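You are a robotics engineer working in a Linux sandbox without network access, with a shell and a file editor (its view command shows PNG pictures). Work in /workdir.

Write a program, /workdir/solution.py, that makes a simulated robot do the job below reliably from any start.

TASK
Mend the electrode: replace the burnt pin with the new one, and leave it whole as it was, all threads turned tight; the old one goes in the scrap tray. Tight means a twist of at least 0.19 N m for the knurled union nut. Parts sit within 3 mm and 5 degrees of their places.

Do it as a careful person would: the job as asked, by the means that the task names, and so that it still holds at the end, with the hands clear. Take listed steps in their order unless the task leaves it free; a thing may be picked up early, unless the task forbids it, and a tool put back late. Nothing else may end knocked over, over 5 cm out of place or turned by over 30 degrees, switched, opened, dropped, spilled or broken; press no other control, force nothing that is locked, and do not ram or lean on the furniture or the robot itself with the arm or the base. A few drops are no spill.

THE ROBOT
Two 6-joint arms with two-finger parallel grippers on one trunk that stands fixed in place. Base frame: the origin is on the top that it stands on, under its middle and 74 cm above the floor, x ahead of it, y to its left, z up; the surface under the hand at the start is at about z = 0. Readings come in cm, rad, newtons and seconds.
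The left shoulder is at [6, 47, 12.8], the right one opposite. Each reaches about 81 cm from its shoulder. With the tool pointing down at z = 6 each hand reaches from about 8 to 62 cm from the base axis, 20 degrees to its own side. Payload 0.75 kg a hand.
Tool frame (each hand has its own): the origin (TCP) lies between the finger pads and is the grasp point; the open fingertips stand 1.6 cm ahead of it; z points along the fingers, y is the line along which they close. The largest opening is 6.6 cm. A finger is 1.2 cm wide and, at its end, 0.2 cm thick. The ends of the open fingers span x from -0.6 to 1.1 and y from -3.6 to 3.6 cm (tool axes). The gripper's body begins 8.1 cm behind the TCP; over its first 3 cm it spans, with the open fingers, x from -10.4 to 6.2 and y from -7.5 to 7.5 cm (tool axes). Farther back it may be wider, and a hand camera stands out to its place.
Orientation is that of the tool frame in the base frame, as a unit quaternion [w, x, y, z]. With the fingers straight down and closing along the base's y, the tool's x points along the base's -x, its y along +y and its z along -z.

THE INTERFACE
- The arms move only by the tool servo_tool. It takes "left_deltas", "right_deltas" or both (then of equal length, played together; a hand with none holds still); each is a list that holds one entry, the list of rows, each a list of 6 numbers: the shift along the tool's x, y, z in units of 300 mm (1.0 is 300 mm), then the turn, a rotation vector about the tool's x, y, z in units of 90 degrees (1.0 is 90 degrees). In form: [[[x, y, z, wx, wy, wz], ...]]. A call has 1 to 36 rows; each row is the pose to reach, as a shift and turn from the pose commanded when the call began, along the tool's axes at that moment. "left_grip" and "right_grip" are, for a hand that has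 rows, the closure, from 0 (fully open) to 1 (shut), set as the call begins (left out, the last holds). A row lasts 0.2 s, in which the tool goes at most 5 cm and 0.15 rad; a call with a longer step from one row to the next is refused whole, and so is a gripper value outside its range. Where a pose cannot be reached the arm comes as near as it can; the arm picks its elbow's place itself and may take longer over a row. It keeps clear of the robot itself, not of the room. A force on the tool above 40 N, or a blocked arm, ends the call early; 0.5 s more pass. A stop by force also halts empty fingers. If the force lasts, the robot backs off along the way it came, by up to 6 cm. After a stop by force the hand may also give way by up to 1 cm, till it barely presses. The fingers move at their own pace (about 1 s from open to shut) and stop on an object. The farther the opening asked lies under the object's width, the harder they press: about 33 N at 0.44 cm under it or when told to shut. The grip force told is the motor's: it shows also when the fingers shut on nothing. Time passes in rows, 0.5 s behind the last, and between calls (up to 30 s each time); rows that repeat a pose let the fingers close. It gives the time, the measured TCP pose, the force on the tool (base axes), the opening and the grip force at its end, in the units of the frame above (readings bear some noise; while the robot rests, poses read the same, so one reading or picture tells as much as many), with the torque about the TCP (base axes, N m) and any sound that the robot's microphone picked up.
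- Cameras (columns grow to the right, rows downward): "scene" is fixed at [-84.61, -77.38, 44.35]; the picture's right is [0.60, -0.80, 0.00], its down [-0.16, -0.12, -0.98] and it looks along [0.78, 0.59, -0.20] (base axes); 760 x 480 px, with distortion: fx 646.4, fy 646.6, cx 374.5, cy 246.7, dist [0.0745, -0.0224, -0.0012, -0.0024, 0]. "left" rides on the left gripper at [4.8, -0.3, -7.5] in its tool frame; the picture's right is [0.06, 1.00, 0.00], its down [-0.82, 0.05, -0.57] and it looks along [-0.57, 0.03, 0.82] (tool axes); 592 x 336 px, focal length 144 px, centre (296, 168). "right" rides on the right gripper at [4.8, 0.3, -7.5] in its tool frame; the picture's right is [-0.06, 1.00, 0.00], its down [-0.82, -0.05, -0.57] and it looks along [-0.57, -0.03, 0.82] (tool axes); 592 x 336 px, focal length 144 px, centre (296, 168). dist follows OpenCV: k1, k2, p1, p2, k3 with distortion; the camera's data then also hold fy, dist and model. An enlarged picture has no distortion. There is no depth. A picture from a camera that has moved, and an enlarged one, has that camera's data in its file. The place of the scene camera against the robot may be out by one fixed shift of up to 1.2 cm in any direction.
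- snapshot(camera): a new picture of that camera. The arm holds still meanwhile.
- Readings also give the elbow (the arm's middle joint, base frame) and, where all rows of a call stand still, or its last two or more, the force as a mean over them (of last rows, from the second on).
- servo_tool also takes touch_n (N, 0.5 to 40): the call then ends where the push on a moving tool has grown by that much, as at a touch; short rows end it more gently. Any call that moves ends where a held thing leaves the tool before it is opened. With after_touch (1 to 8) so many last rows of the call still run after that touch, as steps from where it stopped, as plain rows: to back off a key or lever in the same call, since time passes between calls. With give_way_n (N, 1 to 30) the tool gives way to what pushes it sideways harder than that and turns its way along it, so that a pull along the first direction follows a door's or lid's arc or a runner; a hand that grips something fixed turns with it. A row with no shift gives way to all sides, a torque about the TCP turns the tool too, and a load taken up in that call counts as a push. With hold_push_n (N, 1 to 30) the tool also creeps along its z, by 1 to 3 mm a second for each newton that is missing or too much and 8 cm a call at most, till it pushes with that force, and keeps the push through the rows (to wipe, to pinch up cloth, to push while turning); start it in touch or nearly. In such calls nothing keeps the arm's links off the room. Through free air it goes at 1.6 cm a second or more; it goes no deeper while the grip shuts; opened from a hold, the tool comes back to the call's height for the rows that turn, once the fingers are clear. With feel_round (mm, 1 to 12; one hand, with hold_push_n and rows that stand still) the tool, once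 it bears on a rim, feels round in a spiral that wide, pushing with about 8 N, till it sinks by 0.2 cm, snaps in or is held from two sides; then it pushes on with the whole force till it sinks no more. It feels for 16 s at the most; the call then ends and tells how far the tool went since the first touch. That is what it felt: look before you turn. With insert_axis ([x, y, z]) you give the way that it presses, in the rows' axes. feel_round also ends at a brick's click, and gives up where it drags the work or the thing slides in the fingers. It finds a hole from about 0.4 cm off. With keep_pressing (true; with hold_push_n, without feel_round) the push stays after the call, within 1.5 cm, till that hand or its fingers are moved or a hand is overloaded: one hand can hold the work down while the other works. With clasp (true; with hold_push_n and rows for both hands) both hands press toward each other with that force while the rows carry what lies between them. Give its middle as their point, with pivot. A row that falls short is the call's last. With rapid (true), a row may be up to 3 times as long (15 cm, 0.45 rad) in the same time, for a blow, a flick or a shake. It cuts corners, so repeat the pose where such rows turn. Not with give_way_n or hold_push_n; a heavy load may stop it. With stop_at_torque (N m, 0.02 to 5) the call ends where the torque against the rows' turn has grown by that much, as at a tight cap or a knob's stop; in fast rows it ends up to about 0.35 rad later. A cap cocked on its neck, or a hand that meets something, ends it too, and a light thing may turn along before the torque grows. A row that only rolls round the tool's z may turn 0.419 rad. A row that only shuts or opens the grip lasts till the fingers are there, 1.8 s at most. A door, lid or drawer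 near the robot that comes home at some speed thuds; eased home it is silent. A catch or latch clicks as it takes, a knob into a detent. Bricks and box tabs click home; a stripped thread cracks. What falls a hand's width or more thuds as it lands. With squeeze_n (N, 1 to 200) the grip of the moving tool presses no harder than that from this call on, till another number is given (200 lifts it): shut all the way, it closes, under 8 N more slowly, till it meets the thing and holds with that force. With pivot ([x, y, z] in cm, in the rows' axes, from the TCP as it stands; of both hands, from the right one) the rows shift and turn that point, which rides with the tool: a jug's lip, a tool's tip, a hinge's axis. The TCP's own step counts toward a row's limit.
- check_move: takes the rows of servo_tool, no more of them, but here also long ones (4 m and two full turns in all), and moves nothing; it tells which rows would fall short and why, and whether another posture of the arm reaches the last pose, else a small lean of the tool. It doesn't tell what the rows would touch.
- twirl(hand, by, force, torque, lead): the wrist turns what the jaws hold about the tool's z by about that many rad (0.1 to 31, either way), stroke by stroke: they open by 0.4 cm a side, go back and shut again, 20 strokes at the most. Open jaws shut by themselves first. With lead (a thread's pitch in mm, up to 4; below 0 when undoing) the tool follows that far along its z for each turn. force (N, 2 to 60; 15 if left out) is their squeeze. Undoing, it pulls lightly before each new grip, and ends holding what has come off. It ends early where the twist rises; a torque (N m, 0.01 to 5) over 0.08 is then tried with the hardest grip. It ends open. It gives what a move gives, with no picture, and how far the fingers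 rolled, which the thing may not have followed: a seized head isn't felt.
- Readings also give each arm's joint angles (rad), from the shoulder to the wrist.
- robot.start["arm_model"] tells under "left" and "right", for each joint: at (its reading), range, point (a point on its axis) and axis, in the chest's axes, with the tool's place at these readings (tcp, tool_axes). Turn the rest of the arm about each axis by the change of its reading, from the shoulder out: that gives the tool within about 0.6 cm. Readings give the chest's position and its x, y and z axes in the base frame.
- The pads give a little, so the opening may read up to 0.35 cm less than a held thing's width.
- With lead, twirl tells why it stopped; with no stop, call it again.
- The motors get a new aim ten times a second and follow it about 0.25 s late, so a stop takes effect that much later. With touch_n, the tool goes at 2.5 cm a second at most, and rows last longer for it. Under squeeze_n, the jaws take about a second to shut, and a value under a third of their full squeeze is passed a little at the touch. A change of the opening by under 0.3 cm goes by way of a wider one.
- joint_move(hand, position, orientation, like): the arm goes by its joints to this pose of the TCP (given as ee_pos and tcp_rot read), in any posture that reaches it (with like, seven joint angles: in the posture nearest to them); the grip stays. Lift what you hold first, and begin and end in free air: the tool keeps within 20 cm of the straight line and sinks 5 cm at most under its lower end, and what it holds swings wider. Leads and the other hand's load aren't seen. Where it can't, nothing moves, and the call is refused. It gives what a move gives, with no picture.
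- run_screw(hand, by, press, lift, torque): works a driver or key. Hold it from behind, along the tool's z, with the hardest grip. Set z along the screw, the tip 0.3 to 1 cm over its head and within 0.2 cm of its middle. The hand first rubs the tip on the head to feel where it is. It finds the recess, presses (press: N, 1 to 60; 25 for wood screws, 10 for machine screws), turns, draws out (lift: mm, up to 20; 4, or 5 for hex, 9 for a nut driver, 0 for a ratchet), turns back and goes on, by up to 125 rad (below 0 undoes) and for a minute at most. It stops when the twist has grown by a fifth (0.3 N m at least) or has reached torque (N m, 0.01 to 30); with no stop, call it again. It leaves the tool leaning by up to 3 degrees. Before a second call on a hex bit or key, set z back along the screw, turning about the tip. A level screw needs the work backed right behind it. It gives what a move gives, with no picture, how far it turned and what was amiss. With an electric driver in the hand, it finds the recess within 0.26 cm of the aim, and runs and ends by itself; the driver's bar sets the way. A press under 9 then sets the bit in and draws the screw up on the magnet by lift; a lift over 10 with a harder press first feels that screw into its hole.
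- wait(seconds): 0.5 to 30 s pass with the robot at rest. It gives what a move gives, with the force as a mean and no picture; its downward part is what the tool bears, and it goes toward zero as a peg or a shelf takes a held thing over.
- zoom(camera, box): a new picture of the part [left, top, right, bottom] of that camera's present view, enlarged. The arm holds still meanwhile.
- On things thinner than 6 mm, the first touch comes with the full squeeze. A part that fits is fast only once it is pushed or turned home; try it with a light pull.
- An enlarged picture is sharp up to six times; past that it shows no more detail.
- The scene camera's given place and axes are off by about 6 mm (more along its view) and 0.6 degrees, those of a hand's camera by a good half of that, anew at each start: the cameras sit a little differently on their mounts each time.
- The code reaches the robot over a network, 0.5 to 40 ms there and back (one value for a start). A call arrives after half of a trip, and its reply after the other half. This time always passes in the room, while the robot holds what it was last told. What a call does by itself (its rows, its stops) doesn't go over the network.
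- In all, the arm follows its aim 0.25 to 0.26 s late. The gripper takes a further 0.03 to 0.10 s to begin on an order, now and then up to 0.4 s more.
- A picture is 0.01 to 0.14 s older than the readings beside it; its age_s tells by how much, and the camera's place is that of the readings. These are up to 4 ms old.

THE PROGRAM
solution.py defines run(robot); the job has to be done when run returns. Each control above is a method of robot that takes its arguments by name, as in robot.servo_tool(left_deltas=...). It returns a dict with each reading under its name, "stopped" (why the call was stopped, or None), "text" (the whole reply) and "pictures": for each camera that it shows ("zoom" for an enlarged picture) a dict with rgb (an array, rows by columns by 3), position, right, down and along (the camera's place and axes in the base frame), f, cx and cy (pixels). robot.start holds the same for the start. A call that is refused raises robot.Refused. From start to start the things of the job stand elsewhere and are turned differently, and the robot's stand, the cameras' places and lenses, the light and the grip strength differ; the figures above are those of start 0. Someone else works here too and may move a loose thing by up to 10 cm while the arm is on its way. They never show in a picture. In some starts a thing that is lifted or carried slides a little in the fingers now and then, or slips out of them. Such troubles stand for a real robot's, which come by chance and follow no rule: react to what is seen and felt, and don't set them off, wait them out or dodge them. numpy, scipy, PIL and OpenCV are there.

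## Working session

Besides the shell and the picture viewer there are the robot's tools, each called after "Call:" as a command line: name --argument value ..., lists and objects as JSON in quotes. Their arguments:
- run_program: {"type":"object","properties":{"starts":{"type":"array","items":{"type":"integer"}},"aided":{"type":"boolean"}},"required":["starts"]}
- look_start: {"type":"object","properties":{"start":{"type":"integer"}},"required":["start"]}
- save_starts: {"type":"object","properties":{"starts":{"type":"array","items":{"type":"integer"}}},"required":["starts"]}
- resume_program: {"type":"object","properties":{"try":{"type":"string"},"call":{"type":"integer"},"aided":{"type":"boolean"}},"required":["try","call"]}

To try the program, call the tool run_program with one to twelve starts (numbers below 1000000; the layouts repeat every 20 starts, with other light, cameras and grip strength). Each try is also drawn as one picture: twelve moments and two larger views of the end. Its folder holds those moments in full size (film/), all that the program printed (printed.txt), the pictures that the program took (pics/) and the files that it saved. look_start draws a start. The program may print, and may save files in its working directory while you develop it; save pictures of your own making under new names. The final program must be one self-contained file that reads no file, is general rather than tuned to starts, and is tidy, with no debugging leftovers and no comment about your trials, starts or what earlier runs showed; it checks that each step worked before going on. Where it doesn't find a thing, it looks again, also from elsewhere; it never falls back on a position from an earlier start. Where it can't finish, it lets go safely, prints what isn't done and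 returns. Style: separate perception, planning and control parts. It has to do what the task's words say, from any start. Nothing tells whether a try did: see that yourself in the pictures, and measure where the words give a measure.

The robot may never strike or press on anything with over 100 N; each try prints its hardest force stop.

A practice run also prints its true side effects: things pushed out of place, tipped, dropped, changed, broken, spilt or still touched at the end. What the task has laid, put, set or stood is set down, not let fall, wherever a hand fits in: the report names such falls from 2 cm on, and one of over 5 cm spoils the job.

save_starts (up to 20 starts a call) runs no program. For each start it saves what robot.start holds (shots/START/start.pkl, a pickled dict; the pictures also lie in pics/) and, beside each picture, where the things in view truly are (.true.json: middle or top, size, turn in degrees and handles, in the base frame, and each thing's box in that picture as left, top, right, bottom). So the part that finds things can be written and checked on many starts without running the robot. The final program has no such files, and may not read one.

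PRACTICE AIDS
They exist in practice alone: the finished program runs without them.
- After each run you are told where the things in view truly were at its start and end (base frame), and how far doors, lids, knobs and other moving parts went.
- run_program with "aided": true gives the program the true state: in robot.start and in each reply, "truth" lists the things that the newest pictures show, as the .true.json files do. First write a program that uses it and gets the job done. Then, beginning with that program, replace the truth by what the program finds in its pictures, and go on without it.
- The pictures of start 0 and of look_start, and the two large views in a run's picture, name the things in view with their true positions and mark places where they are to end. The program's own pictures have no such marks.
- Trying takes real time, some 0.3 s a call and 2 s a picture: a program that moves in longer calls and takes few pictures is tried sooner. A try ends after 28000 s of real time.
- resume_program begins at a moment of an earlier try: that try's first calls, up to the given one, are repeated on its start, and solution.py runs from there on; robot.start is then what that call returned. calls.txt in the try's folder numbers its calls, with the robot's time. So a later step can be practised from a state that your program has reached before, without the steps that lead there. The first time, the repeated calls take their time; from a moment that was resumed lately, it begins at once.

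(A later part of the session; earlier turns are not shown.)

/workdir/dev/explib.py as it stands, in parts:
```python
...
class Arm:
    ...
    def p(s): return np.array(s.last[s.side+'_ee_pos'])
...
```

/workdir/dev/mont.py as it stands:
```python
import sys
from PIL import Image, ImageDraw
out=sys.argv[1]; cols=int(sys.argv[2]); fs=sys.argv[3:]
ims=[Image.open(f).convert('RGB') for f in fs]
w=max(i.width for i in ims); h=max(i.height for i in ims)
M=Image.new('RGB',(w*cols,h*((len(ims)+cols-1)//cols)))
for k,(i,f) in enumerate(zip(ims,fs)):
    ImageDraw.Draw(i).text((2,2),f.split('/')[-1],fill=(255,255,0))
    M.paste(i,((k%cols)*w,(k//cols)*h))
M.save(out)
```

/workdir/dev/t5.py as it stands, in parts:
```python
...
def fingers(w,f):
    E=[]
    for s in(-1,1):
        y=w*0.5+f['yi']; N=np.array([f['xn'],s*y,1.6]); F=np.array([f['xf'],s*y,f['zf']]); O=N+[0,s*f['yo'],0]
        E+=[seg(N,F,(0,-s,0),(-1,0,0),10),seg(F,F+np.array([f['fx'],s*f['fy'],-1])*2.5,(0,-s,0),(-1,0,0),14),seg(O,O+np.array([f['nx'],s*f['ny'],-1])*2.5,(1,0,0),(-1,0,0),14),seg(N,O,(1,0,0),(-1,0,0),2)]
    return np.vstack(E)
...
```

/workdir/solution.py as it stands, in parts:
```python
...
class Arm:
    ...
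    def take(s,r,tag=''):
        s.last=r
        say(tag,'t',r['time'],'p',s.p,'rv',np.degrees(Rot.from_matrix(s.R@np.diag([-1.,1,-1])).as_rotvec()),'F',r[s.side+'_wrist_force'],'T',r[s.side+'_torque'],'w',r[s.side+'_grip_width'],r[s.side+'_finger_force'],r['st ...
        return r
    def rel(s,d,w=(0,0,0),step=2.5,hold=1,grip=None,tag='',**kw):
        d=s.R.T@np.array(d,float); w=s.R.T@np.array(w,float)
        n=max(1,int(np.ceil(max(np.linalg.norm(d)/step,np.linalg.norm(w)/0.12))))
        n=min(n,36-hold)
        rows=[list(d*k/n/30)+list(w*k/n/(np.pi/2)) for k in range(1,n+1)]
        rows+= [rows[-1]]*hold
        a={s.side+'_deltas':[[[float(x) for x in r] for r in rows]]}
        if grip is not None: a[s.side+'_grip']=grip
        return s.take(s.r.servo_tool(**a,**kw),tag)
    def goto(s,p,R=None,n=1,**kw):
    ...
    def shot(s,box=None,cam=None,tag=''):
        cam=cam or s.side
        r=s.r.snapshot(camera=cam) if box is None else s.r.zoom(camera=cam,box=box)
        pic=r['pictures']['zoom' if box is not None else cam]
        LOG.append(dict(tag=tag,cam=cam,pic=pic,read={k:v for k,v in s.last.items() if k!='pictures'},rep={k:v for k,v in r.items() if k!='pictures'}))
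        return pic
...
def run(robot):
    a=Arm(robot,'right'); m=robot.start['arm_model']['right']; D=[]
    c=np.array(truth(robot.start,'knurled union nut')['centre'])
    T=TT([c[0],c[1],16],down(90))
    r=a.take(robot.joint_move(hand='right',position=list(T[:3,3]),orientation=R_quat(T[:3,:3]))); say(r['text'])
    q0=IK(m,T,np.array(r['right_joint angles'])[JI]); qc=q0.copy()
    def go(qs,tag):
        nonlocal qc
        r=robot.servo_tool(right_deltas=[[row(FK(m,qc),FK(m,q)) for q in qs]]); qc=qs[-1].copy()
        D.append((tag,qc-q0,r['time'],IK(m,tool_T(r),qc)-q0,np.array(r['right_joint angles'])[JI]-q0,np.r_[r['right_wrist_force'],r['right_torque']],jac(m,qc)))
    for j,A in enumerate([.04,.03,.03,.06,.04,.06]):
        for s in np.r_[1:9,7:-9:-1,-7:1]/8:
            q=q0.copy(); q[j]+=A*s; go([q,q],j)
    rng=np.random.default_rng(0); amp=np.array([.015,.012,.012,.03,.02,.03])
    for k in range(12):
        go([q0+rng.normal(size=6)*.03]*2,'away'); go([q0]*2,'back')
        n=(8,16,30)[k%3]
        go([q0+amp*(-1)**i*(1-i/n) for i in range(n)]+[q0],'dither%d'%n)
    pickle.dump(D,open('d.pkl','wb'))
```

```bash
cd /workdir && cat > dev/t7.py <<'EOF'
import pickle,numpy as np,glob
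np.set_printoptions(precision=1, suppress=True, linewidth=200)
for f in sorted(glob.glob('/workdir/runs/005*/d.pkl')):
    D=pickle.load(open(f,'rb'))
    for j in range(6):
        d=[x for x in D if x[0]==j]; c=np.array([x[1][j] for x in d]); q=np.array([x[4][j] for x in d]); tau=np.array([(x[6].T@(x[5]*[.01,.01,.01,1,1,1]))[j] for x in d])
        print(j,np.round((q-c)*1e3).astype(int),np.round(np.polyfit(q-c,tau,1),2).tolist())
    for t in ('back','dither8','dither16','dither30'):
        e=np.array([x[3] for x in D if x[0]==t]); p=np.array([x[6]@x[3] for x in D if x[0]==t])[:,:3]; print(t,e.mean(0)*1e3,e.std(0)*1e3,p.mean(0)*10,p.std(0)*10)
EOF
python3 dev/t7.py
```

```text
0 [-5 -5 -1 -5 -6 -4 -6 -5  0  1  4  1  4  2  5  5  5  6  6  7  6  5  5  7  2 -3 -7 -5 -6 -4  3  1] [42.98, -0.0]
1 [ 6  2  0 -2  2 -2 -3 -1  3  7 11 14 18 22 19 18 19 23 21 19 20 20 21 17 14 10  6  2 -1 -2 -4 -6] [67.39, -0.5]
2 [17 13 18 15 21 17 18 17 22 26 30 29 32 29 31 28 27 26 25 29 27 27 26 27 23 19 15 13  9 12 12 18] [272.48, -5.34]
3 [ 0 -3 -5 -4 -4 -3 -5 -8  0 -3  1 -2  6  2 -2  0  1  1  2  2  0  1  2  2 -5 -2  1 -7 -3 -2  1 -7] [21.24, -0.0]
4 [ -3  -8  -2  -6 -11   0  -5 -10  -5   0   0  -4   1   3   1   1  -5   0   0  -6  -1  -3   2  -1  -6 -11  -4  -9  -5 -10  -5 -10] [146.62, 0.76]
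5 [ 2 -1 -6 -4  0  0 -1 -4  4 11 17 12  6  9 17 10 15  8 11 14  8 15 13 11  4  1 -4 -5 -3 -3  1 -7] [14.29, -0.08]
back [ 4.8 12.1 24.  -0.5 -6.4  6.8] [5.5 7.3 6.4 3.9 4.2 5.5] [ -3.5  -3.2 -12. ] [1.6 1.9 2.5]
dither8 [ 6.6 10.4 21.8 -1.2 -2.9  6.1] [1.1 3.7 1.8 1.3 3.2 2.5] [ -4.1  -3.2 -10.7] [0.8 0.5 2. ]
dither16 [ 6.5  8.1 23.5 -0.1 -4.8  5.4] [0.9 3.  4.3 1.3 2.6 1.7] [ -4.4  -3.2 -10.2] [0.4 0.8 1.6]
dither30 [ 5.4  7.5 20.9  0.2 -3.8  5.4] [1.5 3.5 4.  0.9 1.9 1.4] [-3.8 -2.9 -9.2] [0.6 1.  0.3]
0 [-9 -9 -5 -5 -6 -6 -6 -4  1  6  8  8  7  9  3  7  8 10  9  7  9  9  9  8  3 -2 -1 -3 -1 -3 -4 -2] [36.44, -0.09]
1 [ 6  2  7  4  0  3  2  8 11 15 19 23 24 28 23 27 23 27 26 30 24 28 31 28 22 18 14 11  7  3  8  6] [78.96, -0.99]
2 [ 3  2  1  4  4  8  6  2  7 11 13 17 17 18 19 19 16 15 11 10 14 14 17 11  7  4  2 -1  2  3 -1  4] [270.43, -1.92]
3 [-6 -3 -7 -2 -7 -3 -1 -4  3  6  2  5  3 -1  1  3  4  3  5  4  4  5  1 -1 -4 -4 -5 -3 -4 -4 -5 -3] [17.48, 0.01]
4 [-3 -3 -3 -2  0 -2 -5 -1  2  7  0  5  4  4  6  2  0  3 -1  1  6  0  5  2 -5 -3 -1 -6 -2  0  2 -3] [71.85, 0.05]
5 [ -4 -11  -1  -8  -2  -9   0  -7   0   8  15   9  16  10  16  18   8  12  11  12   8  11  14  16   2   1   1  -4   5  -2 -10   1] [12.69, -0.06]
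back [ 5.2 19.9 10.2 -0.4 -1.3  6.7] [5.  7.9 6.2 3.2 3.5 3.7] [ -1.9  -1.7 -10.3] [1.6 1.8 2.9]
dither8 [ 6.  17.8  9.5 -0.9 -0.8  6.6] [1.7 3.3 1.8 0.9 4.7 0.8] [-2.1 -1.7 -9.4] [0.8 0.8 0.8]
dither16 [ 4.1 18.2  7.9 -1.   0.4  4.3] [0.6 3.9 2.3 0.7 0.7 1.6] [-1.4 -1.5 -9.1] [0.3 0.8 0.8]
dither30 [ 4.4 16.8  8.5  1.  -1.3  5.3] [2.3 1.7 0.5 0.7 2.8 2. ] [-1.9 -1.4 -8.7] [0.9 0.5 0.7]
```

```bash
mkdir -p /workdir/src && cd /workdir
cat > src/10_geometry.py <<'EOF'


# --------------------------------------------------------------------------------------------------
# Geometry
# --------------------------------------------------------------------------------------------------

inv = np.linalg.inv
norm = np.linalg.norm
UP = np.array([0.0, 0.0, 1.0])


def unit(v):
    return np.asarray(v, float) / (norm(v) + 1e-12)


def rotation(rotvec):
    return cv2.Rodrigues(np.asarray(rotvec, float))[0]


def rotvec_of(R):
    return Rotation.from_matrix(R).as_rotvec()


def pose(position=(0, 0, 0), R=np.eye(3)):
    T = np.eye(4)
    T[:3, :3], T[:3, 3] = R, position
    return T


def twist(x):
    """The pose for a shift x[:3] and a rotation vector x[3:]."""
    return pose(x[:3], rotation(x[3:6]))


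def untwist(T):
    return np.r_[T[:3, 3], rotvec_of(T[:3, :3])]


def apply(T, points):
    return np.asarray(points, float) @ T[:3, :3].T + T[:3, 3]


def shifted(T, shift):
    return pose(T[:3, 3] + shift, T[:3, :3])


def difference(A, B):
    """Shift and rotation vector, in the outer frame, that lead from A to B."""
    return np.r_[B[:3, 3] - A[:3, 3], rotvec_of(B[:3, :3] @ A[:3, :3].T)]


def between(A, B, share):
    d = difference(A, B) * share
    return pose(A[:3, 3] + d[:3], rotation(d[3:]) @ A[:3, :3])


def turn_onto(a, b):
    """The smallest rotation that takes direction a to direction b."""
    axis = np.cross(unit(a), unit(b))
    if norm(axis) < 1e-9 and np.dot(a, b) < 0:
        return rotation(np.pi * unit(np.cross(a, (0.6, 0.8, 0.1))))
    return rotation(unit(axis) * np.arctan2(norm(axis), unit(a) @ unit(b)))


def angle_between(a, b):
    return np.degrees(np.arccos(np.clip(unit(a) @ unit(b), -1, 1)))


def heading_of(v):
    return np.degrees(np.arctan2(v[1], v[0]))


def direction(heading):
    return np.array([np.cos(np.radians(heading)), np.sin(np.radians(heading)), 0.0])


def wrap(degrees):
    return (degrees + 180.0) % 360.0 - 180.0


def hand_down(position, heading, lean=0.0):
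    """Tool pose with the fingers down, the camera facing the heading and the tips leant that way."""
    R = rotation(UP * np.radians(heading)) @ rotation((0, -np.radians(lean), 0)) @ np.diag([-1.0, 1, -1])
    return pose(position, R)


class Kinematics:
    """The arm as its maker describes it: six joints, in the base frame."""

    JOINTS = [0, 1, 3, 4, 5, 6]

    def __init__(self, model, chest):
        self.at = np.array(model["at"])[self.JOINTS]
        self.limits = np.array(model["range"])[self.JOINTS]
        self.points = apply(chest, np.array(model["point"])[self.JOINTS])
        self.axes = np.array([chest[:3, :3] @ unit(model["axis"][j]) for j in self.JOINTS])
        u, _, v = np.linalg.svd(np.array(model["tool_axes"]).T)
        self.tool = chest @ pose(model["tcp"], u @ v)

    def chain(self, q):
        """Tool pose, and each joint's point and axis."""
        T, points, axes = np.eye(4), [], []
        for point, axis, angle in zip(self.points, self.axes, q - self.at):
            points.append(apply(T, point))
            axes.append(T[:3, :3] @ axis)
            R = rotation(axis * angle)
            T = T @ pose(point - R @ point, R)
        return T @ self.tool, np.array(points), np.array(axes)

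    def forward(self, q):
        return self.chain(q)[0]

    def jacobian(self, q):
        T, points, axes = self.chain(q)
        return np.vstack([np.cross(axes, T[:3, 3] - points).T, axes.T])

    def inverse(self, T, seed):
        """The joint angles near the seed that reach T, or None."""
        q, weight = np.array(seed, float), np.array([1, 1, 1, 20, 20, 20.0])
        for _ in range(60):
            error = difference(self.forward(q), T) * weight
            if norm(error) < 1e-4:
                return q
            J = self.jacobian(q) * weight[:, None]
            step = np.linalg.solve(J.T @ J + 1e-2 * np.eye(6), J.T @ error)
            q += step * min(1.0, 0.3 / np.abs(step).max())
        return None
EOF
cat > src/20_edges.py <<'EOF'


# --------------------------------------------------------------------------------------------------
# Perception: pictures, and fitting outlines to their edges
# --------------------------------------------------------------------------------------------------

# What the inside of an outline has more of than its outside: brightness, redness, yellowness.
BRIGHT, DARK, RED, GREY, YELLOW, ANY = (1, 0, 0), (-1, 0, 0), (0, 1, 0), (0, -1, 0), (0, 0, 1), (0, 0, 0)


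class Picture:
    """A picture with its pinhole data; camera is the pose that the robot reports for it."""

    def __init__(self, data):
        self.rgb = np.asarray(data["rgb"])[..., :3]
        self.height, self.width = self.rgb.shape[:2]
        self.f, self.centre = float(data["f"]), np.array([data["cx"], data["cy"]]) - 0.5
        u, _, v = np.linalg.svd(np.array([data["right"], data["down"], data["along"]], float).T)
        self.reported = pose(data["position"], u @ v)
        log = np.log(cv2.GaussianBlur(self.rgb.astype(np.float32), (0, 0), 0.8) + 12)
        self.tones = np.dstack([log.mean(2), 2 * (log[..., 0] - log[..., 1]), log[..., 1] - log[..., 2]])
        self.masked = np.zeros((self.height, self.width), np.uint8)

    def project(self, points):
        """Pixels of points given in the camera's frame."""
        return points[..., :2] / np.maximum(points[..., 2:], 0.1) * self.f + self.centre

    def rays(self, pixels):
        flat = (np.asarray(pixels, float) - self.centre) / self.f
        return np.concatenate([flat, np.ones_like(flat[..., :1])], -1)

    def sample(self, pixels, image=None):
        grid = np.asarray(pixels, np.float32)
        return cv2.remap(self.tones if image is None else image, grid[..., 0], grid[..., 1],
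                         cv2.INTER_LINEAR, borderMode=cv2.BORDER_REPLICATE)

    def shows(self, pixels):
        x, y = np.round(np.clip(pixels, -9, 9999)).astype(int).T
        inside = (x > 2) & (x < self.width - 3) & (y > 2) & (y < self.height - 3)
        inside[inside] = self.masked[y[inside], x[inside]] == 0
        return inside

    def mask(self, points, margin=4):
        """Keeps the fits off whatever these points (camera frame) enclose."""
        hull = cv2.convexHull(np.round(self.project(points)).astype(np.int32))
        cv2.fillConvexPoly(self.masked, hull, 1)
        cv2.polylines(self.masked, [hull], True, 1, 2 * margin)


# An outline is an array of rows: point, tangent, outward direction, contrast (three numbers each).

def segment(a, b, outward, contrast, count):
    a, b = np.array(a, float), np.array(b, float)
    points = a + np.linspace(0.08, 0.92, count)[:, None] * (b - a)
    return np.c_[points, np.tile(np.r_[unit(b - a), outward, contrast], (count, 1))]


def circle(radius, z, contrast, count=40, centre=(0, 0)):
    angle = (np.arange(count) + 0.5) * 2 * np.pi / count
    x, y, zero = np.cos(angle), np.sin(angle), np.zeros(count)
    return np.c_[radius * x + centre[0], radius * y + centre[1], zero + z, -y, x, zero, x, y, zero,
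                 np.tile(contrast, (count, 1))]


def behind_cylinders(points, eye, cylinders):
    """Which points the upright cylinders (radius, foot, top) round the z axis hide from the eye."""
    hidden, way = np.zeros(len(points), bool), eye - points
    rise = np.where(np.abs(way[:, 2]) < 1e-6, 1e-6, way[:, 2])
    nearest = -(points[:, :2] * way[:, :2]).sum(1) / ((way[:, :2] ** 2).sum(1) + 1e-9)
    for radius, foot, top in cylinders:
        first, last = np.sort(np.clip((np.array([[foot], [top]]) - points[:, 2]) / rise, 0, 1), axis=0)
        closest = points[:, :2] + np.clip(nearest, first, last)[:, None] * way[:, :2]
        hidden |= (norm(closest, axis=1) < radius) & (last - first > 1e-4)
    return hidden


def behind_box(points, eye, low, high):
    way = eye - points + 1e-9
    a, b = (np.array(low) - points) / way, (np.array(high) - points) / way
    return np.maximum(np.minimum(a, b).max(1), 1e-4) < np.maximum(a, b).min(1)


def project_outline(picture, T, outline):
    """Pixels and outward normals of an outline whose frame has the pose T in the camera's."""
    pixels, ahead, out = (picture.project(apply(T, outline[:, :3] + 0.01 * step))
                          for step in (0, outline[:, 3:6], outline[:, 6:9]))
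    tangent = ahead - pixels
    normal = np.c_[-tangent[:, 1], tangent[:, 0]] / (norm(tangent, axis=1)[:, None] + 1e-12)
    return pixels, normal * np.where((normal * (out - pixels)).sum(1) < 0, -1, 1)[:, None]


def find_edges(picture, pixels, normals, contrast, reach):
    """The clearest edge of the right contrast within reach along each normal, and where there is one."""
    steps = np.arange(-reach - 2.0, reach + 3.0)
    across = pixels[:, None] + steps[None, :, None] * normals[:, None]
    tangent = np.c_[normals[:, 1], -normals[:, 0]][:, None]
    profile = sum(picture.sample(across + k * tangent) for k in (-1.5, 0, 1.5)) / 3
    slope = (profile[:, :-2] - profile[:, 2:]) / 2
    signed = np.abs(contrast).sum(1)[:, None] > 0
    strength = np.where(signed, (slope * contrast[:, None]).sum(2), norm(slope, axis=2))
    before, middle, after, steps = strength[:, :-2], strength[:, 1:-1], strength[:, 2:], steps[2:-2]
    merit = np.minimum(middle, 0.12) * np.exp(-0.5 * (steps / (0.7 * reach)) ** 2)
    merit[(middle < before) | (middle <= after) | (middle < 0.015)] = 0
    best = (np.arange(len(pixels)), merit.argmax(1))
    bend = np.minimum(before[best] - 2 * middle[best] + after[best], -1e-6)
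    offset = steps[best[1]] + np.clip(0.5 * (before[best] - after[best]) / bend, -0.5, 0.5)
    return pixels + offset[:, None] * normals, merit[best] > 0


def visible_outline(picture, T, model):
    outline = model(inv(T)[:3, 3])
    pixels, normals = project_outline(picture, T, outline)
    shown = picture.shows(pixels)
    return outline[shown], pixels[shown], normals[shown]


def slide_outline(picture, T, model, reach, variants=(np.eye(4),)):
    """Coarse search: turns the view of a model, in its variants, to where its outline meets most edges."""
    tones = cv2.GaussianBlur(picture.tones, (0, 0), 1.5) * np.float32(1 / 8)
    slopes = [np.pad(cv2.Sobel(tones, -1, dx, 1 - dx) * (picture.masked == 0)[..., None],
                     ((reach, reach), (reach, reach), (0, 0))) for dx in (1, 0)]
    best = (-np.inf, T)
    for variant in variants:
        outline, pixels, normals = visible_outline(picture, T @ variant, model)
        score = np.zeros((reach + 1, reach + 1))
        for (x, y), normal, contrast in zip(np.round(pixels).astype(int), normals, outline[:, 9:]):
            window = np.s_[y:y + 2 * reach + 1:2, x:x + 2 * reach + 1:2]
            slope = slopes[0][window] * normal[0] + slopes[1][window] * normal[1]
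            score += np.clip(-slope @ contrast if contrast.any() else norm(slope, axis=2) - 0.01, -0.03, 0.03)
        if len(outline) and score.max() > best[0]:
            row, column = np.unravel_index(score.argmax(), score.shape)
            middle = pixels.mean(0)
            turn = turn_onto(picture.rays(middle), picture.rays(middle + 2 * np.array([column, row]) - reach))
            best = (score.max(), pose(R=turn) @ T @ variant)
    return best[1]


@dataclass
class Fit:
    """A model's pose in the camera's frame, how well the edges fix it, and the share of them found."""
    T: np.ndarray
    information: np.ndarray
    share: float
    count: int


def fit_outline(picture, T, model, spread, reaches=(10, 6, 4, 3), expected=None):
    """Fits a model's pose to the edges. It stays near the expected pose within the spread (cm, rad)."""
    expected = T if expected is None else expected
    prior, information, share, count = np.diag(np.asarray(spread, float) ** -2), np.zeros((6, 6)), 0.0, 0
    for reach in reaches:
        outline, pixels, normals = visible_outline(picture, T, model)
        if len(outline) < 8:
            return Fit(T, np.zeros((6, 6)), 0.0, 0)
        edges, found = find_edges(picture, pixels, normals, outline[:, 9:], reach)
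        points, edges, normals = outline[found, :3], edges[found], normals[found]
        for _ in range(4):
            seen = apply(T, points)
            miss = ((picture.project(seen) - edges) * normals).sum(1)
            pull = np.c_[normals, -(normals * seen[:, :2]).sum(1) / seen[:, 2]] * (picture.f / seen[:, 2:])
            pull = pull @ T[:3, :3]
            J = np.c_[pull, np.cross(points, pull)]
            weight = 1 / (1 + (miss / (0.25 * reach)) ** 2)
            information = J.T @ (J * weight[:, None])
            gradient = J.T @ (weight * miss) + prior @ untwist(inv(expected) @ T)
            T = T @ twist(-np.linalg.solve(information + prior, gradient))
        count = int((np.abs(miss) < max(1.0, picture.f / 400)).sum())
        share = count / len(outline)
    return Fit(T, information, share, count)
EOF
cat > src/00_head.py <<'EOF'
"""Mends the nut welder's lower electrode: nut off, head off, burnt pin out, and back with the new pin."""

from dataclasses import dataclass

import cv2
import numpy as np
from scipy.spatial.transform import Rotation
EOF
cat > src/30_models.py <<'EOF'


# --------------------------------------------------------------------------------------------------
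# Perception: what the things look like
# --------------------------------------------------------------------------------------------------

def finger_outline(opening):
    """Both fingertips in the tool's frame."""
    rows = []
    for side in (-1, 1):
        near, far = (np.array([x, side * (opening / 2 - 0.02), 1.6]) for x in (0.86, -0.145))
        outer = near + (0, side * 0.16, 0)
        rows += [segment(near, far, (0, -side, 0), DARK, 10),
                 segment(far, far + (-0.72, side * 0.21, -2), (0, -side, 0), DARK, 12),
                 segment(outer, outer + (0.37, side * 0.94, -2), (1, 0, 0), DARK, 12)]
    return np.vstack(rows)


def finger_hulls(opening):
    """For each finger, points in the tool's frame that enclose it."""
    shape = np.array([[0.9, -0.05, 1.65], [-0.2, -0.05, 1.65], [0.9, 0.25, 1.65], [1.7, 2.6, -3.0],
                      [-1.9, 0.3, -3.0], [1.7, 9.0, -3.0], [-3.0, 0.3, -7.0], [0.0, 9.0, -7.0]])
    return [(shape + (0, opening / 2, 0)) * (1, side, 1) for side in (-1, 1)]


def top_outline(half, top, bevel, eye, contrast, count, near_sides):
    """The upper edges of a box with bevelled edges; those of the sides that face the eye only on request."""
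    rows = [np.zeros((0, 12))]
    for axis in (0, 1):
        for side in (-1, 1):
            outward, along = side * np.eye(3)[axis], np.eye(3)[1 - axis] * (half[1 - axis] - bevel)
            middle = outward * (half[axis] - bevel) + (0, 0, top - bevel)
            if near_sides or side * eye[axis] < half[axis]:
                rim = unit(np.cross(along, eye - middle))
                middle = middle + bevel * (rim * np.sign(rim @ outward) if side * eye[axis] < half[axis] else outward)
                rows.append(segment(middle - along, middle + along, outward, contrast, count))
    return np.vstack(rows)


def welder_outline(eye):
    plate = top_outline((4.2, 7.5), 1.08, 0.17, eye, BRIGHT, 24, True)
    block = top_outline((2.16, 4.45), 4.05, 0.07, eye, RED, 24, False)
    washers = np.vstack([circle(0.642, 4.14, GREY, 16, (0, y)) for y in (-3.19, 3.19)])
    way = eye - washers[:, :3]
    rows = np.vstack([plate, block, washers[(washers[:, 6:9] * way).sum(1) > -0.35 * way[:, 2]]])
    points = rows[:, :3]
    hidden = behind_cylinders(points, eye, [(1.6, 4, 7), (2.25, 6.7, 9.3), (1.3, 8, 9.7), (0.7, 9, 11.2)])
    hidden |= behind_box(points, eye, (-2.05, -4.35, 1.1), (2.05, 4.35, 3.9))
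    hidden |= behind_box(points, eye, (-1.5, -7.2, 1.8), (1.5, -4.6, 3.1))
    return rows[~hidden]


def assembled_outline(eye):
    nut, head = circle(2.044, 8.72, ANY), circle(1.198, 9.7, ANY, 32)
    rows = np.vstack([nut[nut[:, 6:9] @ eye < 0], head])
    return np.vstack([welder_outline(eye), rows[~behind_cylinders(rows[:, :3], eye, [(1.15, 8, 9.69), (0.7, 9, 11.2)])]])
EOF
cat > src/40_calibration.py <<'EOF'


# --------------------------------------------------------------------------------------------------
# Perception: where a hand truly is
# --------------------------------------------------------------------------------------------------

class Calibration:
    """Maps an arm's readings to the bench frame, whose origin lies on the table under the electrode.

    The unknowns are the six joints' offsets, the camera's seat on its mount, and the welder's place
    and turn. Every sight of the welder or of the hand's own fingers refines them.
    """

    SPREAD = np.r_[0.012, 0.012, 0.012, 0.04, 0.04, 0.06, [0.3] * 3, [0.004] * 3, 3.0, 3.0, 0.4, 0.15]
    JITTER = np.r_[[0.025] * 3, [0.001] * 3]

    def __init__(self, kinematics, mount):
        self.kinematics = kinematics
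        self.mounts = [mount]
        self.guess = np.zeros(16)
        self.state = np.zeros(16)
        self.sights = []

    def start_from(self, place, heading):
        self.guess[12:] = (place[0], place[1], 0.0, np.radians(heading))
        self.sights = [sight for sight in self.sights if sight[0] is None]
        self.state = self.guess.copy()
        self.solve()

    def welder(self, state=None):
        """The bench frame in the base frame."""
        state = self.state if state is None else state
        return pose(state[12:15], rotation(UP * state[15]))

    def correction(self, q, state=None):
        """Takes a pose that is read at the joint angles q to the true pose in the bench frame."""
        state = self.state if state is None else state
        return inv(self.welder(state)) @ self.kinematics.forward(q + state[:6]) @ inv(self.kinematics.forward(q))

    def mount(self, state=None):
        """The camera in the tool's frame."""
        state = self.state if state is None else state
        first = self.mounts[0]
        mean = np.mean([untwist(inv(first) @ mount) for mount in self.mounts], axis=0)
        return first @ twist(mean) @ twist(state[6:12])

    def camera(self, q, reported, state=None):
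        state = self.state if state is None else state
        return self.correction(q, state) @ reported @ twist(state[6:12])

    def joints_for(self, T, seed):
        """The joint readings at which the tool truly has the pose T, or None."""
        q = self.kinematics.inverse(self.welder() @ T, seed + self.state[:6])
        return None if q is None else q - self.state[:6]

    def add_sight(self, fit, q=None, reported=None):
        """Takes in a fit of the welder, or (with no joint angles) a fit of the fingers."""
        lever = np.eye(6)
        lever[:3, 3:] = np.cross(np.eye(3), inv(fit.T)[:3, 3] * 0.5).T
        jitter = lever @ np.diag(self.JITTER ** 2) @ lever.T
        information = fit.information @ inv(np.eye(6) + jitter @ fit.information)
        values, vectors = np.linalg.eigh((information + information.T) / 2)
        self.sights.append((q, reported, inv(fit.T), (vectors * np.sqrt(np.maximum(values, 0))).T))
        self.solve()

    def misses(self, state):
        mount = inv(self.mount(state))
        return [root @ untwist(measured @ (mount if q is None else inv(self.camera(q, reported, state))))
                for q, reported, measured, root in self.sights]

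    def solve(self):
        for _ in range(3 if self.sights else 0):
            misses = np.array(self.misses(self.state))
            weight = np.repeat(1 / (1 + (misses ** 2).sum(1) / 60), 6)
            J = np.array([np.ravel(self.misses(self.state + step)) - misses.ravel()
                          for step in np.eye(16) * 1e-5]).T / 1e-5
            prior = self.SPREAD ** -2
            self.state -= np.linalg.solve(J.T @ (J * weight[:, None]) + np.diag(prior),
                                          J.T @ (weight * misses.ravel()) + prior * (self.state - self.guess))
EOF
cat > src/60_arm.py <<'EOF'


# --------------------------------------------------------------------------------------------------
# Control: one arm
# --------------------------------------------------------------------------------------------------

class Trouble(Exception):
    """A step did not work."""


class Link:
    """The robot, with its latest readings."""

    def __init__(self, robot):
        self.robot = robot
        self.readings = dict(robot.start)

    def call(self, name, **arguments):
        reply = getattr(self.robot, name)(**arguments)
        self.readings.update(reply)
        return reply


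class Arm:
    """Moves a soft, sticky arm to true poses in the bench frame.

    The joints trail their aim by a sag and by friction. Both are the same whenever a pose is approached
    in the same way, so the arm learns the lag at a pose and then aims beyond it by as much.
    """

    FULL_OPENING = 6.6
    RUN_UP = np.array([0.022, -0.028, -0.022, 0.025, 0.03, 0.035])

    def __init__(self, link, side):
        self.link, self.side = link, side
        start = link.readings
        chest = pose(start["chest position"], np.array(start["chest axes"], float).T)
        self.kinematics = Kinematics(start["arm_model"][side], chest)
        mount = inv(self.reported()) @ Picture(start["pictures"][side]).reported
        self.calibration = Calibration(self.kinematics, mount)
        self.sag = np.array([0.0, 0.012, 0.015, 0.0, 0.0, 0.0])
        self.lag = self.sag.copy()
        self.aim = self.joints() - self.sag
        self.aim_known = False

    def reading(self, name):
        return self.link.readings[f"{self.side}_{name}"]

    def reported(self):
        w, x, y, z = self.reading("tcp_rot")
        return pose(self.reading("ee_pos"), Rotation.from_quat([x, y, z, w]).as_matrix())

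    def joints(self):
        return np.array(self.reading("joint angles"))[Kinematics.JOINTS]

    def opening(self):
        return self.reading("grip_width")

    def pose(self):
        """The tool's true pose."""
        return self.calibration.correction(self.joints()) @ self.reported()

    def joints_for(self, T, seed=None):
        q = self.calibration.joints_for(T, self.joints() if seed is None else seed)
        if q is None:
            raise Trouble(f"the {self.side} arm does not reach {np.round(T[:3, 3])}")
        return q

    def play(self, aims, closure=None, **options):
        """Runs through a list of joint aims, one row each."""
        reply = None
        for first in range(0, len(aims), 36):
            origin = inv(self.kinematics.forward(self.aim))
            rows = [untwist(origin @ self.kinematics.forward(q)) for q in aims[first:first + 36]]
            arguments = {f"{self.side}_deltas": [[(row / np.repeat([30, np.pi / 2], 3)).tolist() for row in rows]]}
            if closure is not None:
                arguments[f"{self.side}_grip"] = float(np.clip(closure, 0, 1))
            reply = self.link.call("servo_tool", **arguments, **options)
            self.aim = aims[first:first + 36][-1].copy()
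            if reply["stopped"] or "hold_push_n" in options or "give_way_n" in options:
                self.lose_aim()
                break
        return reply

    def lose_aim(self):
        self.aim, self.aim_known = self.joints() - self.sag, False

    def fix_aim(self):
        """Sets the aim outright, where a stop or a skill has left it uncertain. For free air only."""
        if not self.aim_known:
            T = self.kinematics.forward(self.aim)
            x, y, z, w = Rotation.from_matrix(T[:3, :3]).as_quat()
            self.link.call("joint_move", hand=self.side, position=T[:3, 3].tolist(), orientation=[w, x, y, z],
                           like=list(self.reading("joint angles")))
            self.aim_known = True

    def line(self, goal, step, start=None):
        """Joint aims along a straight line from the present aim to the goal."""
        q = self.aim if start is None else start
        A, B = self.kinematics.forward(q), self.kinematics.forward(goal)
        way = difference(A, B)
        count = int(np.ceil(max(norm(way[:3]) / step, np.abs(goal - q).max() / 0.11, norm(way[3:]) / 0.11, 1)))
        aims, roll = [], np.linspace(q[5], goal[5], count + 1)[1:]
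        A, B = (self.kinematics.forward(np.r_[end[:5], 0.0]) for end in (q, goal))
        q = np.r_[q[:5], 0.0]
        for k in range(count):
            q = self.kinematics.inverse(between(A, B, (k + 1) / count), q)
            if q is None:
                raise Trouble(f"the {self.side} arm has no straight way")
            aims.append(q + np.r_[np.zeros(5), roll[k]])
        return aims

    def move(self, T, step=2.5, **options):
        """Goes straight to a pose, to within some millimetres."""
        aims = self.line(self.joints_for(T) - self.sag, step)
        return self.play(aims + aims[-1:], **options)

    def settle(self, T, point=(0, 0, 0), tolerance=0.06, tries=6):
        """Brings a point that rides with the tool to its place in T, by short run-ups from above."""
        self.fix_aim()
        goal = self.joints_for(T)
        for attempt in range(tries):
            aim = goal - self.lag
            run_up = self.line(aim + self.RUN_UP, 1.5)
            self.play(run_up + [aim + self.RUN_UP * share for share in (1, 0.5, 0, 0)])
            now = self.pose()
            miss = apply(now, point) - apply(T, point)
            error = np.linalg.solve(self.kinematics.jacobian(goal), difference(self.calibration.welder() @ T, self.calibration.welder() @ now))
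            self.lag += error * (1.0 if attempt == 0 else 0.6)
            debug("settle", attempt, miss, np.degrees(difference(T, now)[3:]), self.lag * 1e3)
            if norm(miss[:2]) < tolerance and abs(miss[2]) < 2 * tolerance:
                break
        self.sag = self.lag - np.sign(self.RUN_UP) * np.array([0.004, 0.008, 0.005, 0.002, 0.003, 0.005])
        return norm(miss[:2])

    def grip(self, opening, **options):
        return self.play([self.aim] * 6, 1 - opening / self.FULL_OPENING, **options)

    def picture(self, target=None, zoom=1.0):
        """A picture from the hand's camera, enlarged round a point of the bench frame."""
        if target is None:
            data = self.link.call("snapshot", camera=self.side)["pictures"][self.side]
        else:
            lens = self.link.robot.start["pictures"][self.side]
            size = np.array(lens["rgb"].shape[1::-1])
            seen = apply(inv(self.pose() @ self.calibration.mount()), target)
            middle = seen[:2] / max(seen[2], 1.0) * lens["f"] + (lens["cx"], lens["cy"])
            corner = np.clip(middle - size / zoom / 2, 0, size - size / zoom)
            box = np.round(np.r_[corner, corner + size / zoom]).astype(int).tolist()
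            data = self.link.call("zoom", camera=self.side, box=box)["pictures"]["zoom"]
        picture = Picture(data)
        picture.joints = self.joints()
        picture.tool = self.pose()
        self.calibration.mounts.append(inv(self.reported()) @ picture.reported)
        keep(self, data, picture)
        return picture

    def camera(self, picture):
        """The true pose of the camera that took a picture."""
        return self.calibration.camera(picture.joints, picture.reported)

    def mask_fingers(self, picture):
        for hull in finger_hulls(self.opening()):
            picture.mask(apply(inv(self.calibration.mount()), hull))

    def sight_fingers(self):
        picture = self.picture(apply(self.pose(), (0, 0, 1.2)), 3.6)
        outline = finger_outline(self.opening())
        expected = inv(self.calibration.mount())
        T = slide_outline(picture, expected, lambda eye: outline, 44, [pose((0, 0, z)) for z in (-0.5, 0, 0.5)])
        T = pose(apply(T, (0, 0, 1)) - expected[:3, 2], expected[:3, :3])
        fit = fit_outline(picture, T, lambda eye: outline, [0.5] * 3 + [0.004] * 3, expected=expected)
        debug("fingers", fit.share, untwist(inv(expected) @ fit.T))
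        if fit.share > 0.5:
            fit.information[3:], fit.information[:, 3:] = 0, 0
            self.calibration.add_sight(fit)
        return fit.share > 0.5

    def sight_welder(self, model, zoom=2.2, search=0):
        picture = self.picture((0, 0, 3), zoom)
        self.mask_fingers(picture)
        T = expected = inv(self.camera(picture))
        if search:
            T = slide_outline(picture, T, model, search, [twist((0, 0, z, 0, 0, turn)) for z in (-0.7, 0, 0.7) for turn in (-0.1, -0.05, 0, 0.05, 0.1)])
        fit = fit_outline(picture, T, model, [2.0] * 3 + [0.1] * 3)
        debug("welder", fit.share, fit.count, untwist(inv(expected) @ fit.T) * [1, 1, 1, 57.3, 57.3, 57.3])
        if fit.share > 0.5:
            self.calibration.add_sight(fit, picture.joints, picture.reported)
        return fit.share > 0.5
EOF
cat > dev/dbg.py <<'EOF'

import pickle
np.set_printoptions(precision=2, suppress=True, linewidth=200)
_out = open('out.txt', 'w')
_pics = []
def debug(*a):
    print(*[round(float(x), 3) if isinstance(x, (float, np.floating)) else x for x in a], file=_out, flush=True)
def keep(arm, data, picture):
    _pics.append(dict(data=data, side=arm.side, camera=arm.camera(picture), tool=picture.tool, opening=arm.opening(), mount=arm.calibration.mount(), joints=picture.joints,
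                      truth=arm.link.readings.get('truth'), welder=arm.calibration.welder(), call=_n[0]))
    debug('  pic', len(_pics) - 1, 'call', _n[0])
    pickle.dump(_pics[-1], open('p%03d.pkl' % (len(_pics) - 1), 'wb'))
_n = [0]
_call = Link.call
def _logged(self, name, **k):
    r = _call(self, name, **k); _n[0] += 1
    std = ('time', 'left_', 'right_', 'chest ', 'right joints', 'left joints')
    extra = [l for l in r['text'].split('\n') if not l.startswith(std)]
    if name not in ('zoom', 'snapshot') and (extra or r['stopped']):
        debug('   [%d %s]' % (_n[0], name), r['stopped'], '|', ' / '.join(extra)[:600])
    return r
Link.call = _logged
def truth(link, name):
    for t in link.readings.get('truth') or []:
        if t['name'] == name and 'centre' in t: return t
def state(a, tag=''):
    T = a.pose(); debug(tag, 't', a.link.readings['time'], 'p', T[:3, 3], 'z', T[:3, 2] * 57.3, 'roll', a.joints()[5], 'F', a.reading('wrist_force'), a.reading('torque'), 'w', a.opening(), a.reading('finger_force'))
def tell(link, *names):
    for n in names:
        t = truth(link, n)
        debug('   truth', n, t and (t['centre'], t['yaw'], t['tilt'], t['foot_top_z']))
EOF
cat > dev/build.sh <<'EOF'
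#!/bin/bash
cd /workdir; cat src/*.py dev/dbg.py "$@" > solution.py; python3 -m py_compile solution.py
EOF
chmod +x dev/build.sh
cat > dev/x1.py <<'EOF'
def scene_zoom(link, P, half=56):
    d=link.robot.start['pictures']['scene']; q=np.array([d['right'],d['down'],d['along']])@(np.array(P)-d['position']); u=q[:2]/q[2]*d['f']+[d['cx'],d['cy']]
    link.call('zoom',camera='scene',box=[int(u[0]-half),int(u[1]-half*.63),int(u[0]+half),int(u[1]+half*.63)])
def prelude(robot):
    link=Link(robot); a=Arm(link,'right'); l=Arm(link,'left')
    c=truth(link,'knurled union nut')['centre']
    l.move(hand_down((20,38,30),-30))
    a.calibration.start_from(c,0)
    a.move(hand_down((0,-2,22),90)); a.sight_fingers(); a.sight_welder(assembled_outline,2,70)
    for p,h in (((0,2,15),90),((2,0,16),10),((-2,0,16),150),((0,0,14),90)):
        a.move(hand_down(p,h)); a.sight_welder(assembled_outline)
    debug(np.degrees(a.calibration.state[:6]),a.calibration.state[6:9],a.calibration.state[12:])
    return link,a,c
def run(robot):
    link,a,c=prelude(robot)
    for i in range(4):
        a.settle(hand_down((0,0,12.5),90),tolerance=0.0001,tries=5)
        a.move(hand_down((3,-5,15),90))
    a.settle(hand_down((0,0,12.5),90)); a.picture((0,0,9),5)
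    a.settle(hand_down((0,0,8.6),90)); state(a,'at nut'); a.picture((0,0,9),4); scene_zoom(link,[c[0],c[1],9])
    a.grip(0,squeeze_n=15); state(a,'gripped'); a.picture((0,0,9),4); scene_zoom(link,[c[0],c[1],9])
    for i in range(6):
        r=link.call('twirl',hand='right',by=-6.28,lead=-1.5,force=25); state(a,'twirl'); a.picture((0,0,9),4); tell(link,'knurled union nut'); scene_zoom(link,[c[0],c[1],9])
        if a.opening()<4.4: break
EOF
dev/build.sh dev/x1.py
```

```text
(no output)
```

Call:
run_program --starts '[17]' --aided true

```text
start 17: the program ran to its end; ended at 411 s after 73 calls; force stops 0; side effects: nutw burnt is still touched; picture: runs/006_start17/film.png
truly, at the start (base frame, cm): new pin middle [21.6, -35.2, 2.9], turned -66.0 degrees; electrode head middle [23.0, -10.0, 8.4], turned -90.0 degrees; knurled union nut middle [23.0, -10.0, 7.7], turned -90.0 degrees; burnt pin middle [23.0, -10.0, 8.4], turned -90.0 degrees; scrap tray top [23.5, 12.5, 0.4], turned -87.0 degrees; pin stand middle [22.5, -26.5, 1.0], turned -90.0 degrees; leaflet middle [48.4, -11.4, 13.3], turned -69.0 degrees
truly, at the end (base frame, cm): new pin middle [21.6, -35.2, 2.9], turned -66.0 degrees; electrode head middle [23.0, -10.0, 8.4], turned -90.0 degrees; knurled union nut middle [23.0, -10.0, 7.7], turned -90.0 degrees; burnt pin middle [23.0, -10.0, 8.4], turned -90.0 degrees; scrap tray top [23.5, 12.5, 0.4], turned -87.0 degrees; pin stand middle [22.5, -26.5, 1.0], turned -90.0 degrees; scrap tray middle [23.5, 12.5, 1.5], turned -87.0 degrees; leaflet middle [48.4, -11.4, 13.3], turned -69.0 degrees
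```

```bash
cd /workdir; d=$(ls -d runs/* | tail -1); grep -v "  pic" $d/out.txt
```

```text
fingers 1.0 [ 0.08  0.04  0.23 -0.   -0.   -0.  ]
welder 0.926 175 [ 0.5  -0.66 -0.37 -1.49 -0.53 -2.6 ]
welder 0.957 199 [-0.17 -0.01  0.03  0.05  0.11 -0.03]
welder 0.955 192 [ 0.07 -0.09 -0.03 -0.11 -0.18 -0.03]
welder 0.935 188 [-0.02 -0.01  0.01  0.12 -0.02  0.01]
welder 0.967 147 [ 0.02  0.05 -0.06  0.05  0.04 -0.02]
[-0.   -0.3  -0.2   1.06 -0.68 -2.63] [-0.06  0.21 -0.15] [23.03 -9.73  0.   -0.  ]
settle 0 [-0.06  0.47  0.7 ] [ 1.07 -0.27 -0.23] [ 4.42  6.17 -1.29  3.8   3.28  7.37]
settle 1 [ 0.05 -0.08  0.02] [-0.05  0.06  0.24] [ 3.1   5.56 -0.79  4.06  4.04  3.45]
settle 2 [ 0.05 -0.08 -0.01] [-0.06 -0.25 -0.08] [3.22 4.37 1.22 1.28 2.71 5.29]
settle 3 [ 0.   -0.    0.09] [ 0.19  0.14 -0.08] [2.11 3.08 1.12 3.5  2.87 4.41]
settle 4 [0.02 0.01 0.01] [ 0.11 -0.09 -0.09] [2.07 2.42 1.85 3.09 1.37 5.43]
settle 0 [ 0.   -0.12 -0.08] [-0.21  0.06  0.4 ] [ 1.11  2.15  5.19  2.37  1.97 -2.3 ]
settle 1 [-0.05  0.01  0.04] [ 0.1  -0.24 -0.33] [2.72 0.51 6.76 0.5  0.17 3.35]
settle 2 [-0.08  0.12  0.02] [-0.14  0.   -0.24] [4.75 2.73 3.28 0.04 2.86 8.01]
settle 3 [ 0.11  0.1  -0.07] [ 0.11 -0.1   0.24] [ 4.1   4.77  1.82 -0.55  0.73  5.1 ]
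settle 4 [-0.05  0.08 -0.01] [-0.13 -0.01  0.08] [ 5.53  6.61 -0.51 -1.18  2.47  5.86]
settle 0 [-0.13  0.03  0.09] [ 0.19  0.15 -0.09] [6.82 3.59 0.57 2.74 2.47 7.51]
settle 1 [ 0.06 -0.08 -0.14] [-0.14 -0.01 -0.25] [5.78 4.37 2.48 2.06 1.09 9.33]
settle 2 [ 0.12 -0.04  0.06] [0.19 0.14 0.24] [2.9  3.48 2.44 4.15 0.64 3.35]
settle 3 [-0.12 -0.02  0.06] [-0.14 -0.33 -0.08] [6.16 1.84 3.67 0.37 1.09 8.58]
settle 4 [ 0.27  0.02 -0.18] [-0.05 -0.1   0.15] [ 3.23  5.46  2.33 -0.94 -1.19  4.47]
settle 0 [-0.17 -0.07  0.17] [-0.05  0.24  0.08] [4.59 1.2  2.62 2.68 5.3  3.2 ]
settle 1 [ 0.15  0.11 -0.31] [-0.38 -0.25 -0.17] [ 5.17  7.77 -0.12 -1.44  4.1   6.81]
settle 2 [ 0.02  0.09 -0.01] [-0.05  0.07  0.08] [ 5.22 10.06 -3.15 -1.03  5.63  5.89]
settle 3 [ 0.15 -0.07  0.06] [ 0.11 -0.1   0.15] [ 3.05  8.81 -2.6  -1.67  4.78  2.3 ]
settle 4 [-0.11  0.01 -0.  ] [-0.04  0.39 -0.25] [ 2.77  9.49 -3.57  2.07  7.2   3.47]
settle 0 [-0.06  0.02 -0.12] [ 0.18 -0.17 -0.09] [ 4.91  7.84  2.98  0.6  -1.79  7.79]
settle 1 [ 0.08 -0.04  0.07] [-0.05  0.22 -0.08] [2.62 8.31 0.85 2.58 1.26 5.73]
settle 2 [-0.02 -0.08 -0.01] [-0.29 -0.01  0.4 ] [3.07 8.56 0.86 1.09 3.71 2.35]
settle 3 [0.08 0.06 0.25] [ 0.43 -0.1  -0.08] [ 1.87  5.9  -0.67  2.01  3.36  1.76]
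settle 4 [-0.15  0.07 -0.02] [-0.22 -0.08  0.08] [ 5.11  7.14 -1.87  0.32  5.16  4.62]
settle 5 [-0.02  0.15 -0.15] [ 0.18 -0.18 -0.09] [ 6.66  8.86 -1.21 -0.58  0.33  7.46]
settle 0 [-0.14 -0.06 -0.03] [-0.15  0.12 -0.2 ] [ 8.82  7.89  1.26  0.44  2.12 12.76]
settle 1 [0.19 0.03 0.09] [ 0.34 -0.07  0.12] [6.07 7.04 0.58 1.2  0.07 8.49]
settle 2 [ 0.06 -0.07  0.07] [ 0.01 -0.05  0.12] [5.1  5.59 1.15 0.7  0.6  6.42]
settle 3 [ 0.11 -0.1  -0.07] [0.1  0.19 0.03] [ 1.98  5.28  3.01  2.98 -1.15  2.06]
settle 4 [-0.06  0.05 -0.1 ] [-0.24 -0.12  0.04] [ 4.22  7.52  1.87  0.65 -0.43  4.8 ]
settle 5 [-0.04 -0.1  -0.02] [-0.07  0.02  0.03] [ 4.18  6.18  4.23  0.58 -0.72  4.44]
at nut t 83.1 p [-0.04 -0.1   8.58] z [ -0.02  -0.07 -57.3 ] roll -0.384 F [0.6, 1.4, 2.4] [0.06, 0.05, -0.07] w 6.6 0.0
gripped t 86.2 p [ 0.07 -0.31  8.54] z [ -0.12  -0.47 -57.3 ] roll -0.386 F [1.3, 4.5, 6.0] [-0.14, 0.09, -0.03] w 4.1 12.3
   [56 twirl] the force on the tool changed by as much as was asked; the commanded pose is now the measured one | stopped: the force on the tool changed by as much as was asked; the commanded pose is now the measured one / fingers rolled: -0.698 / strokes: 2
twirl t 126.5 p [ 2.37 -1.29 10.52] z [  0.23  -1.31 -57.28] roll -2.613 F [-3.7, -5.7, -2.4] [0.15, -0.13, 0.0] w 6.6 0.0
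   truth knurled union nut ([23.0, -10.0, 7.7], -90.0, 0, [6.7, 8.6])
   [59 twirl] None | fingers rolled: -0.052 / strokes: 3
twirl t 193.5 p [0.58 0.71 8.46] z [  0.24  -3.05 -57.22] roll -3.049 F [-1.1, 3.2, 2.8] [-0.15, -0.01, -0.22] w 6.54 0.1
   truth knurled union nut ([23.0, -10.0, 7.7], -90.0, 0, [6.7, 8.6])
   [62 twirl] None | fingers rolled: -0.052 / strokes: 3
twirl t 256.1 p [0.37 0.78 6.46] z [  0.82  -4.6  -57.11] roll -3.049 F [0.7, 2.5, 2.0] [-0.09, 0.09, -0.16] w 6.6 0.0
   truth knurled union nut ([23.0, -10.0, 7.7], -90.0, 0, [6.7, 8.6])
   [65 twirl] the arm has no room for the strokes | fingers rolled: -0.052 / strokes: 3 / stopped: the arm has no room for the strokes
twirl t 310.2 p [-0.1   0.96  5.3 ] z [  0.77  -5.33 -57.05] roll -3.049 F [-1.5, 0.3, 1.9] [0.51, 0.31, -0.18] w 5.34 22.5
   truth knurled union nut ([23.0, -10.0, 7.7], -90.0, 0, [6.7, 8.6])
   [68 twirl] the arm has no room for the strokes | fingers rolled: -0.052 / strokes: 3 / stopped: the arm has no room for the strokes
twirl t 360.1 p [-0.06  1.    3.92] z [  1.56  -6.08 -56.96] roll -3.049 F [3.3, 6.8, 5.4] [0.1, 0.41, -0.24] w 5.36 23.4
   truth knurled union nut ([23.0, -10.0, 7.7], -90.0, 0, [6.7, 8.6])
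   [71 twirl] the arm has no room for the strokes | fingers rolled: -0.052 / strokes: 3 / stopped: the arm has no room for the strokes
twirl t 411.2 p [-0.05  1.29  3.61] z [  1.79  -7.02 -56.84] roll -3.049 F [3.9, 7.8, 7.5] [0.01, 0.53, -0.23] w 5.34 23.0
   truth knurled union nut ([23.0, -10.0, 7.7], -90.0, 0, [6.7, 8.6])
```

```bash
cd /workdir; d=runs/006_start17; sed -n 48,62p $d/calls.txt | cut -c1-200; cd $d/pics; ls | grep png | tail -18 | tr '\n' ' '; python3 /workdir/dev/mont.py /workdir/pics/m.png 2 $(ls *.png | tail -16 | head -6)
```

```text
48 79.6 s servo_tool
49 81.3 s servo_tool
50 83.1 s servo_tool
51 83.1 s zoom
52 83.1 s zoom
53 86.2 s servo_tool
54 86.2 s zoom
55 86.3 s zoom
56 126.5 s twirl
57 126.5 s zoom
58 126.5 s zoom
59 193.5 s twirl
60 193.5 s zoom
61 193.5 s zoom
62 256.1 s twirl
015_zoom.png 057_zoom.png 066_zoom.png 067_zoom.png 070_zoom.png 071_zoom.png 074_zoom.png 075_zoom.png 078_zoom.png 079_zoom.png 082_zoom.png 083_zoom.png 086_zoom.png 087_zoom.png 090_zoom.png 091_zoom.png 094_zoom.png 095_zoom.png 
```

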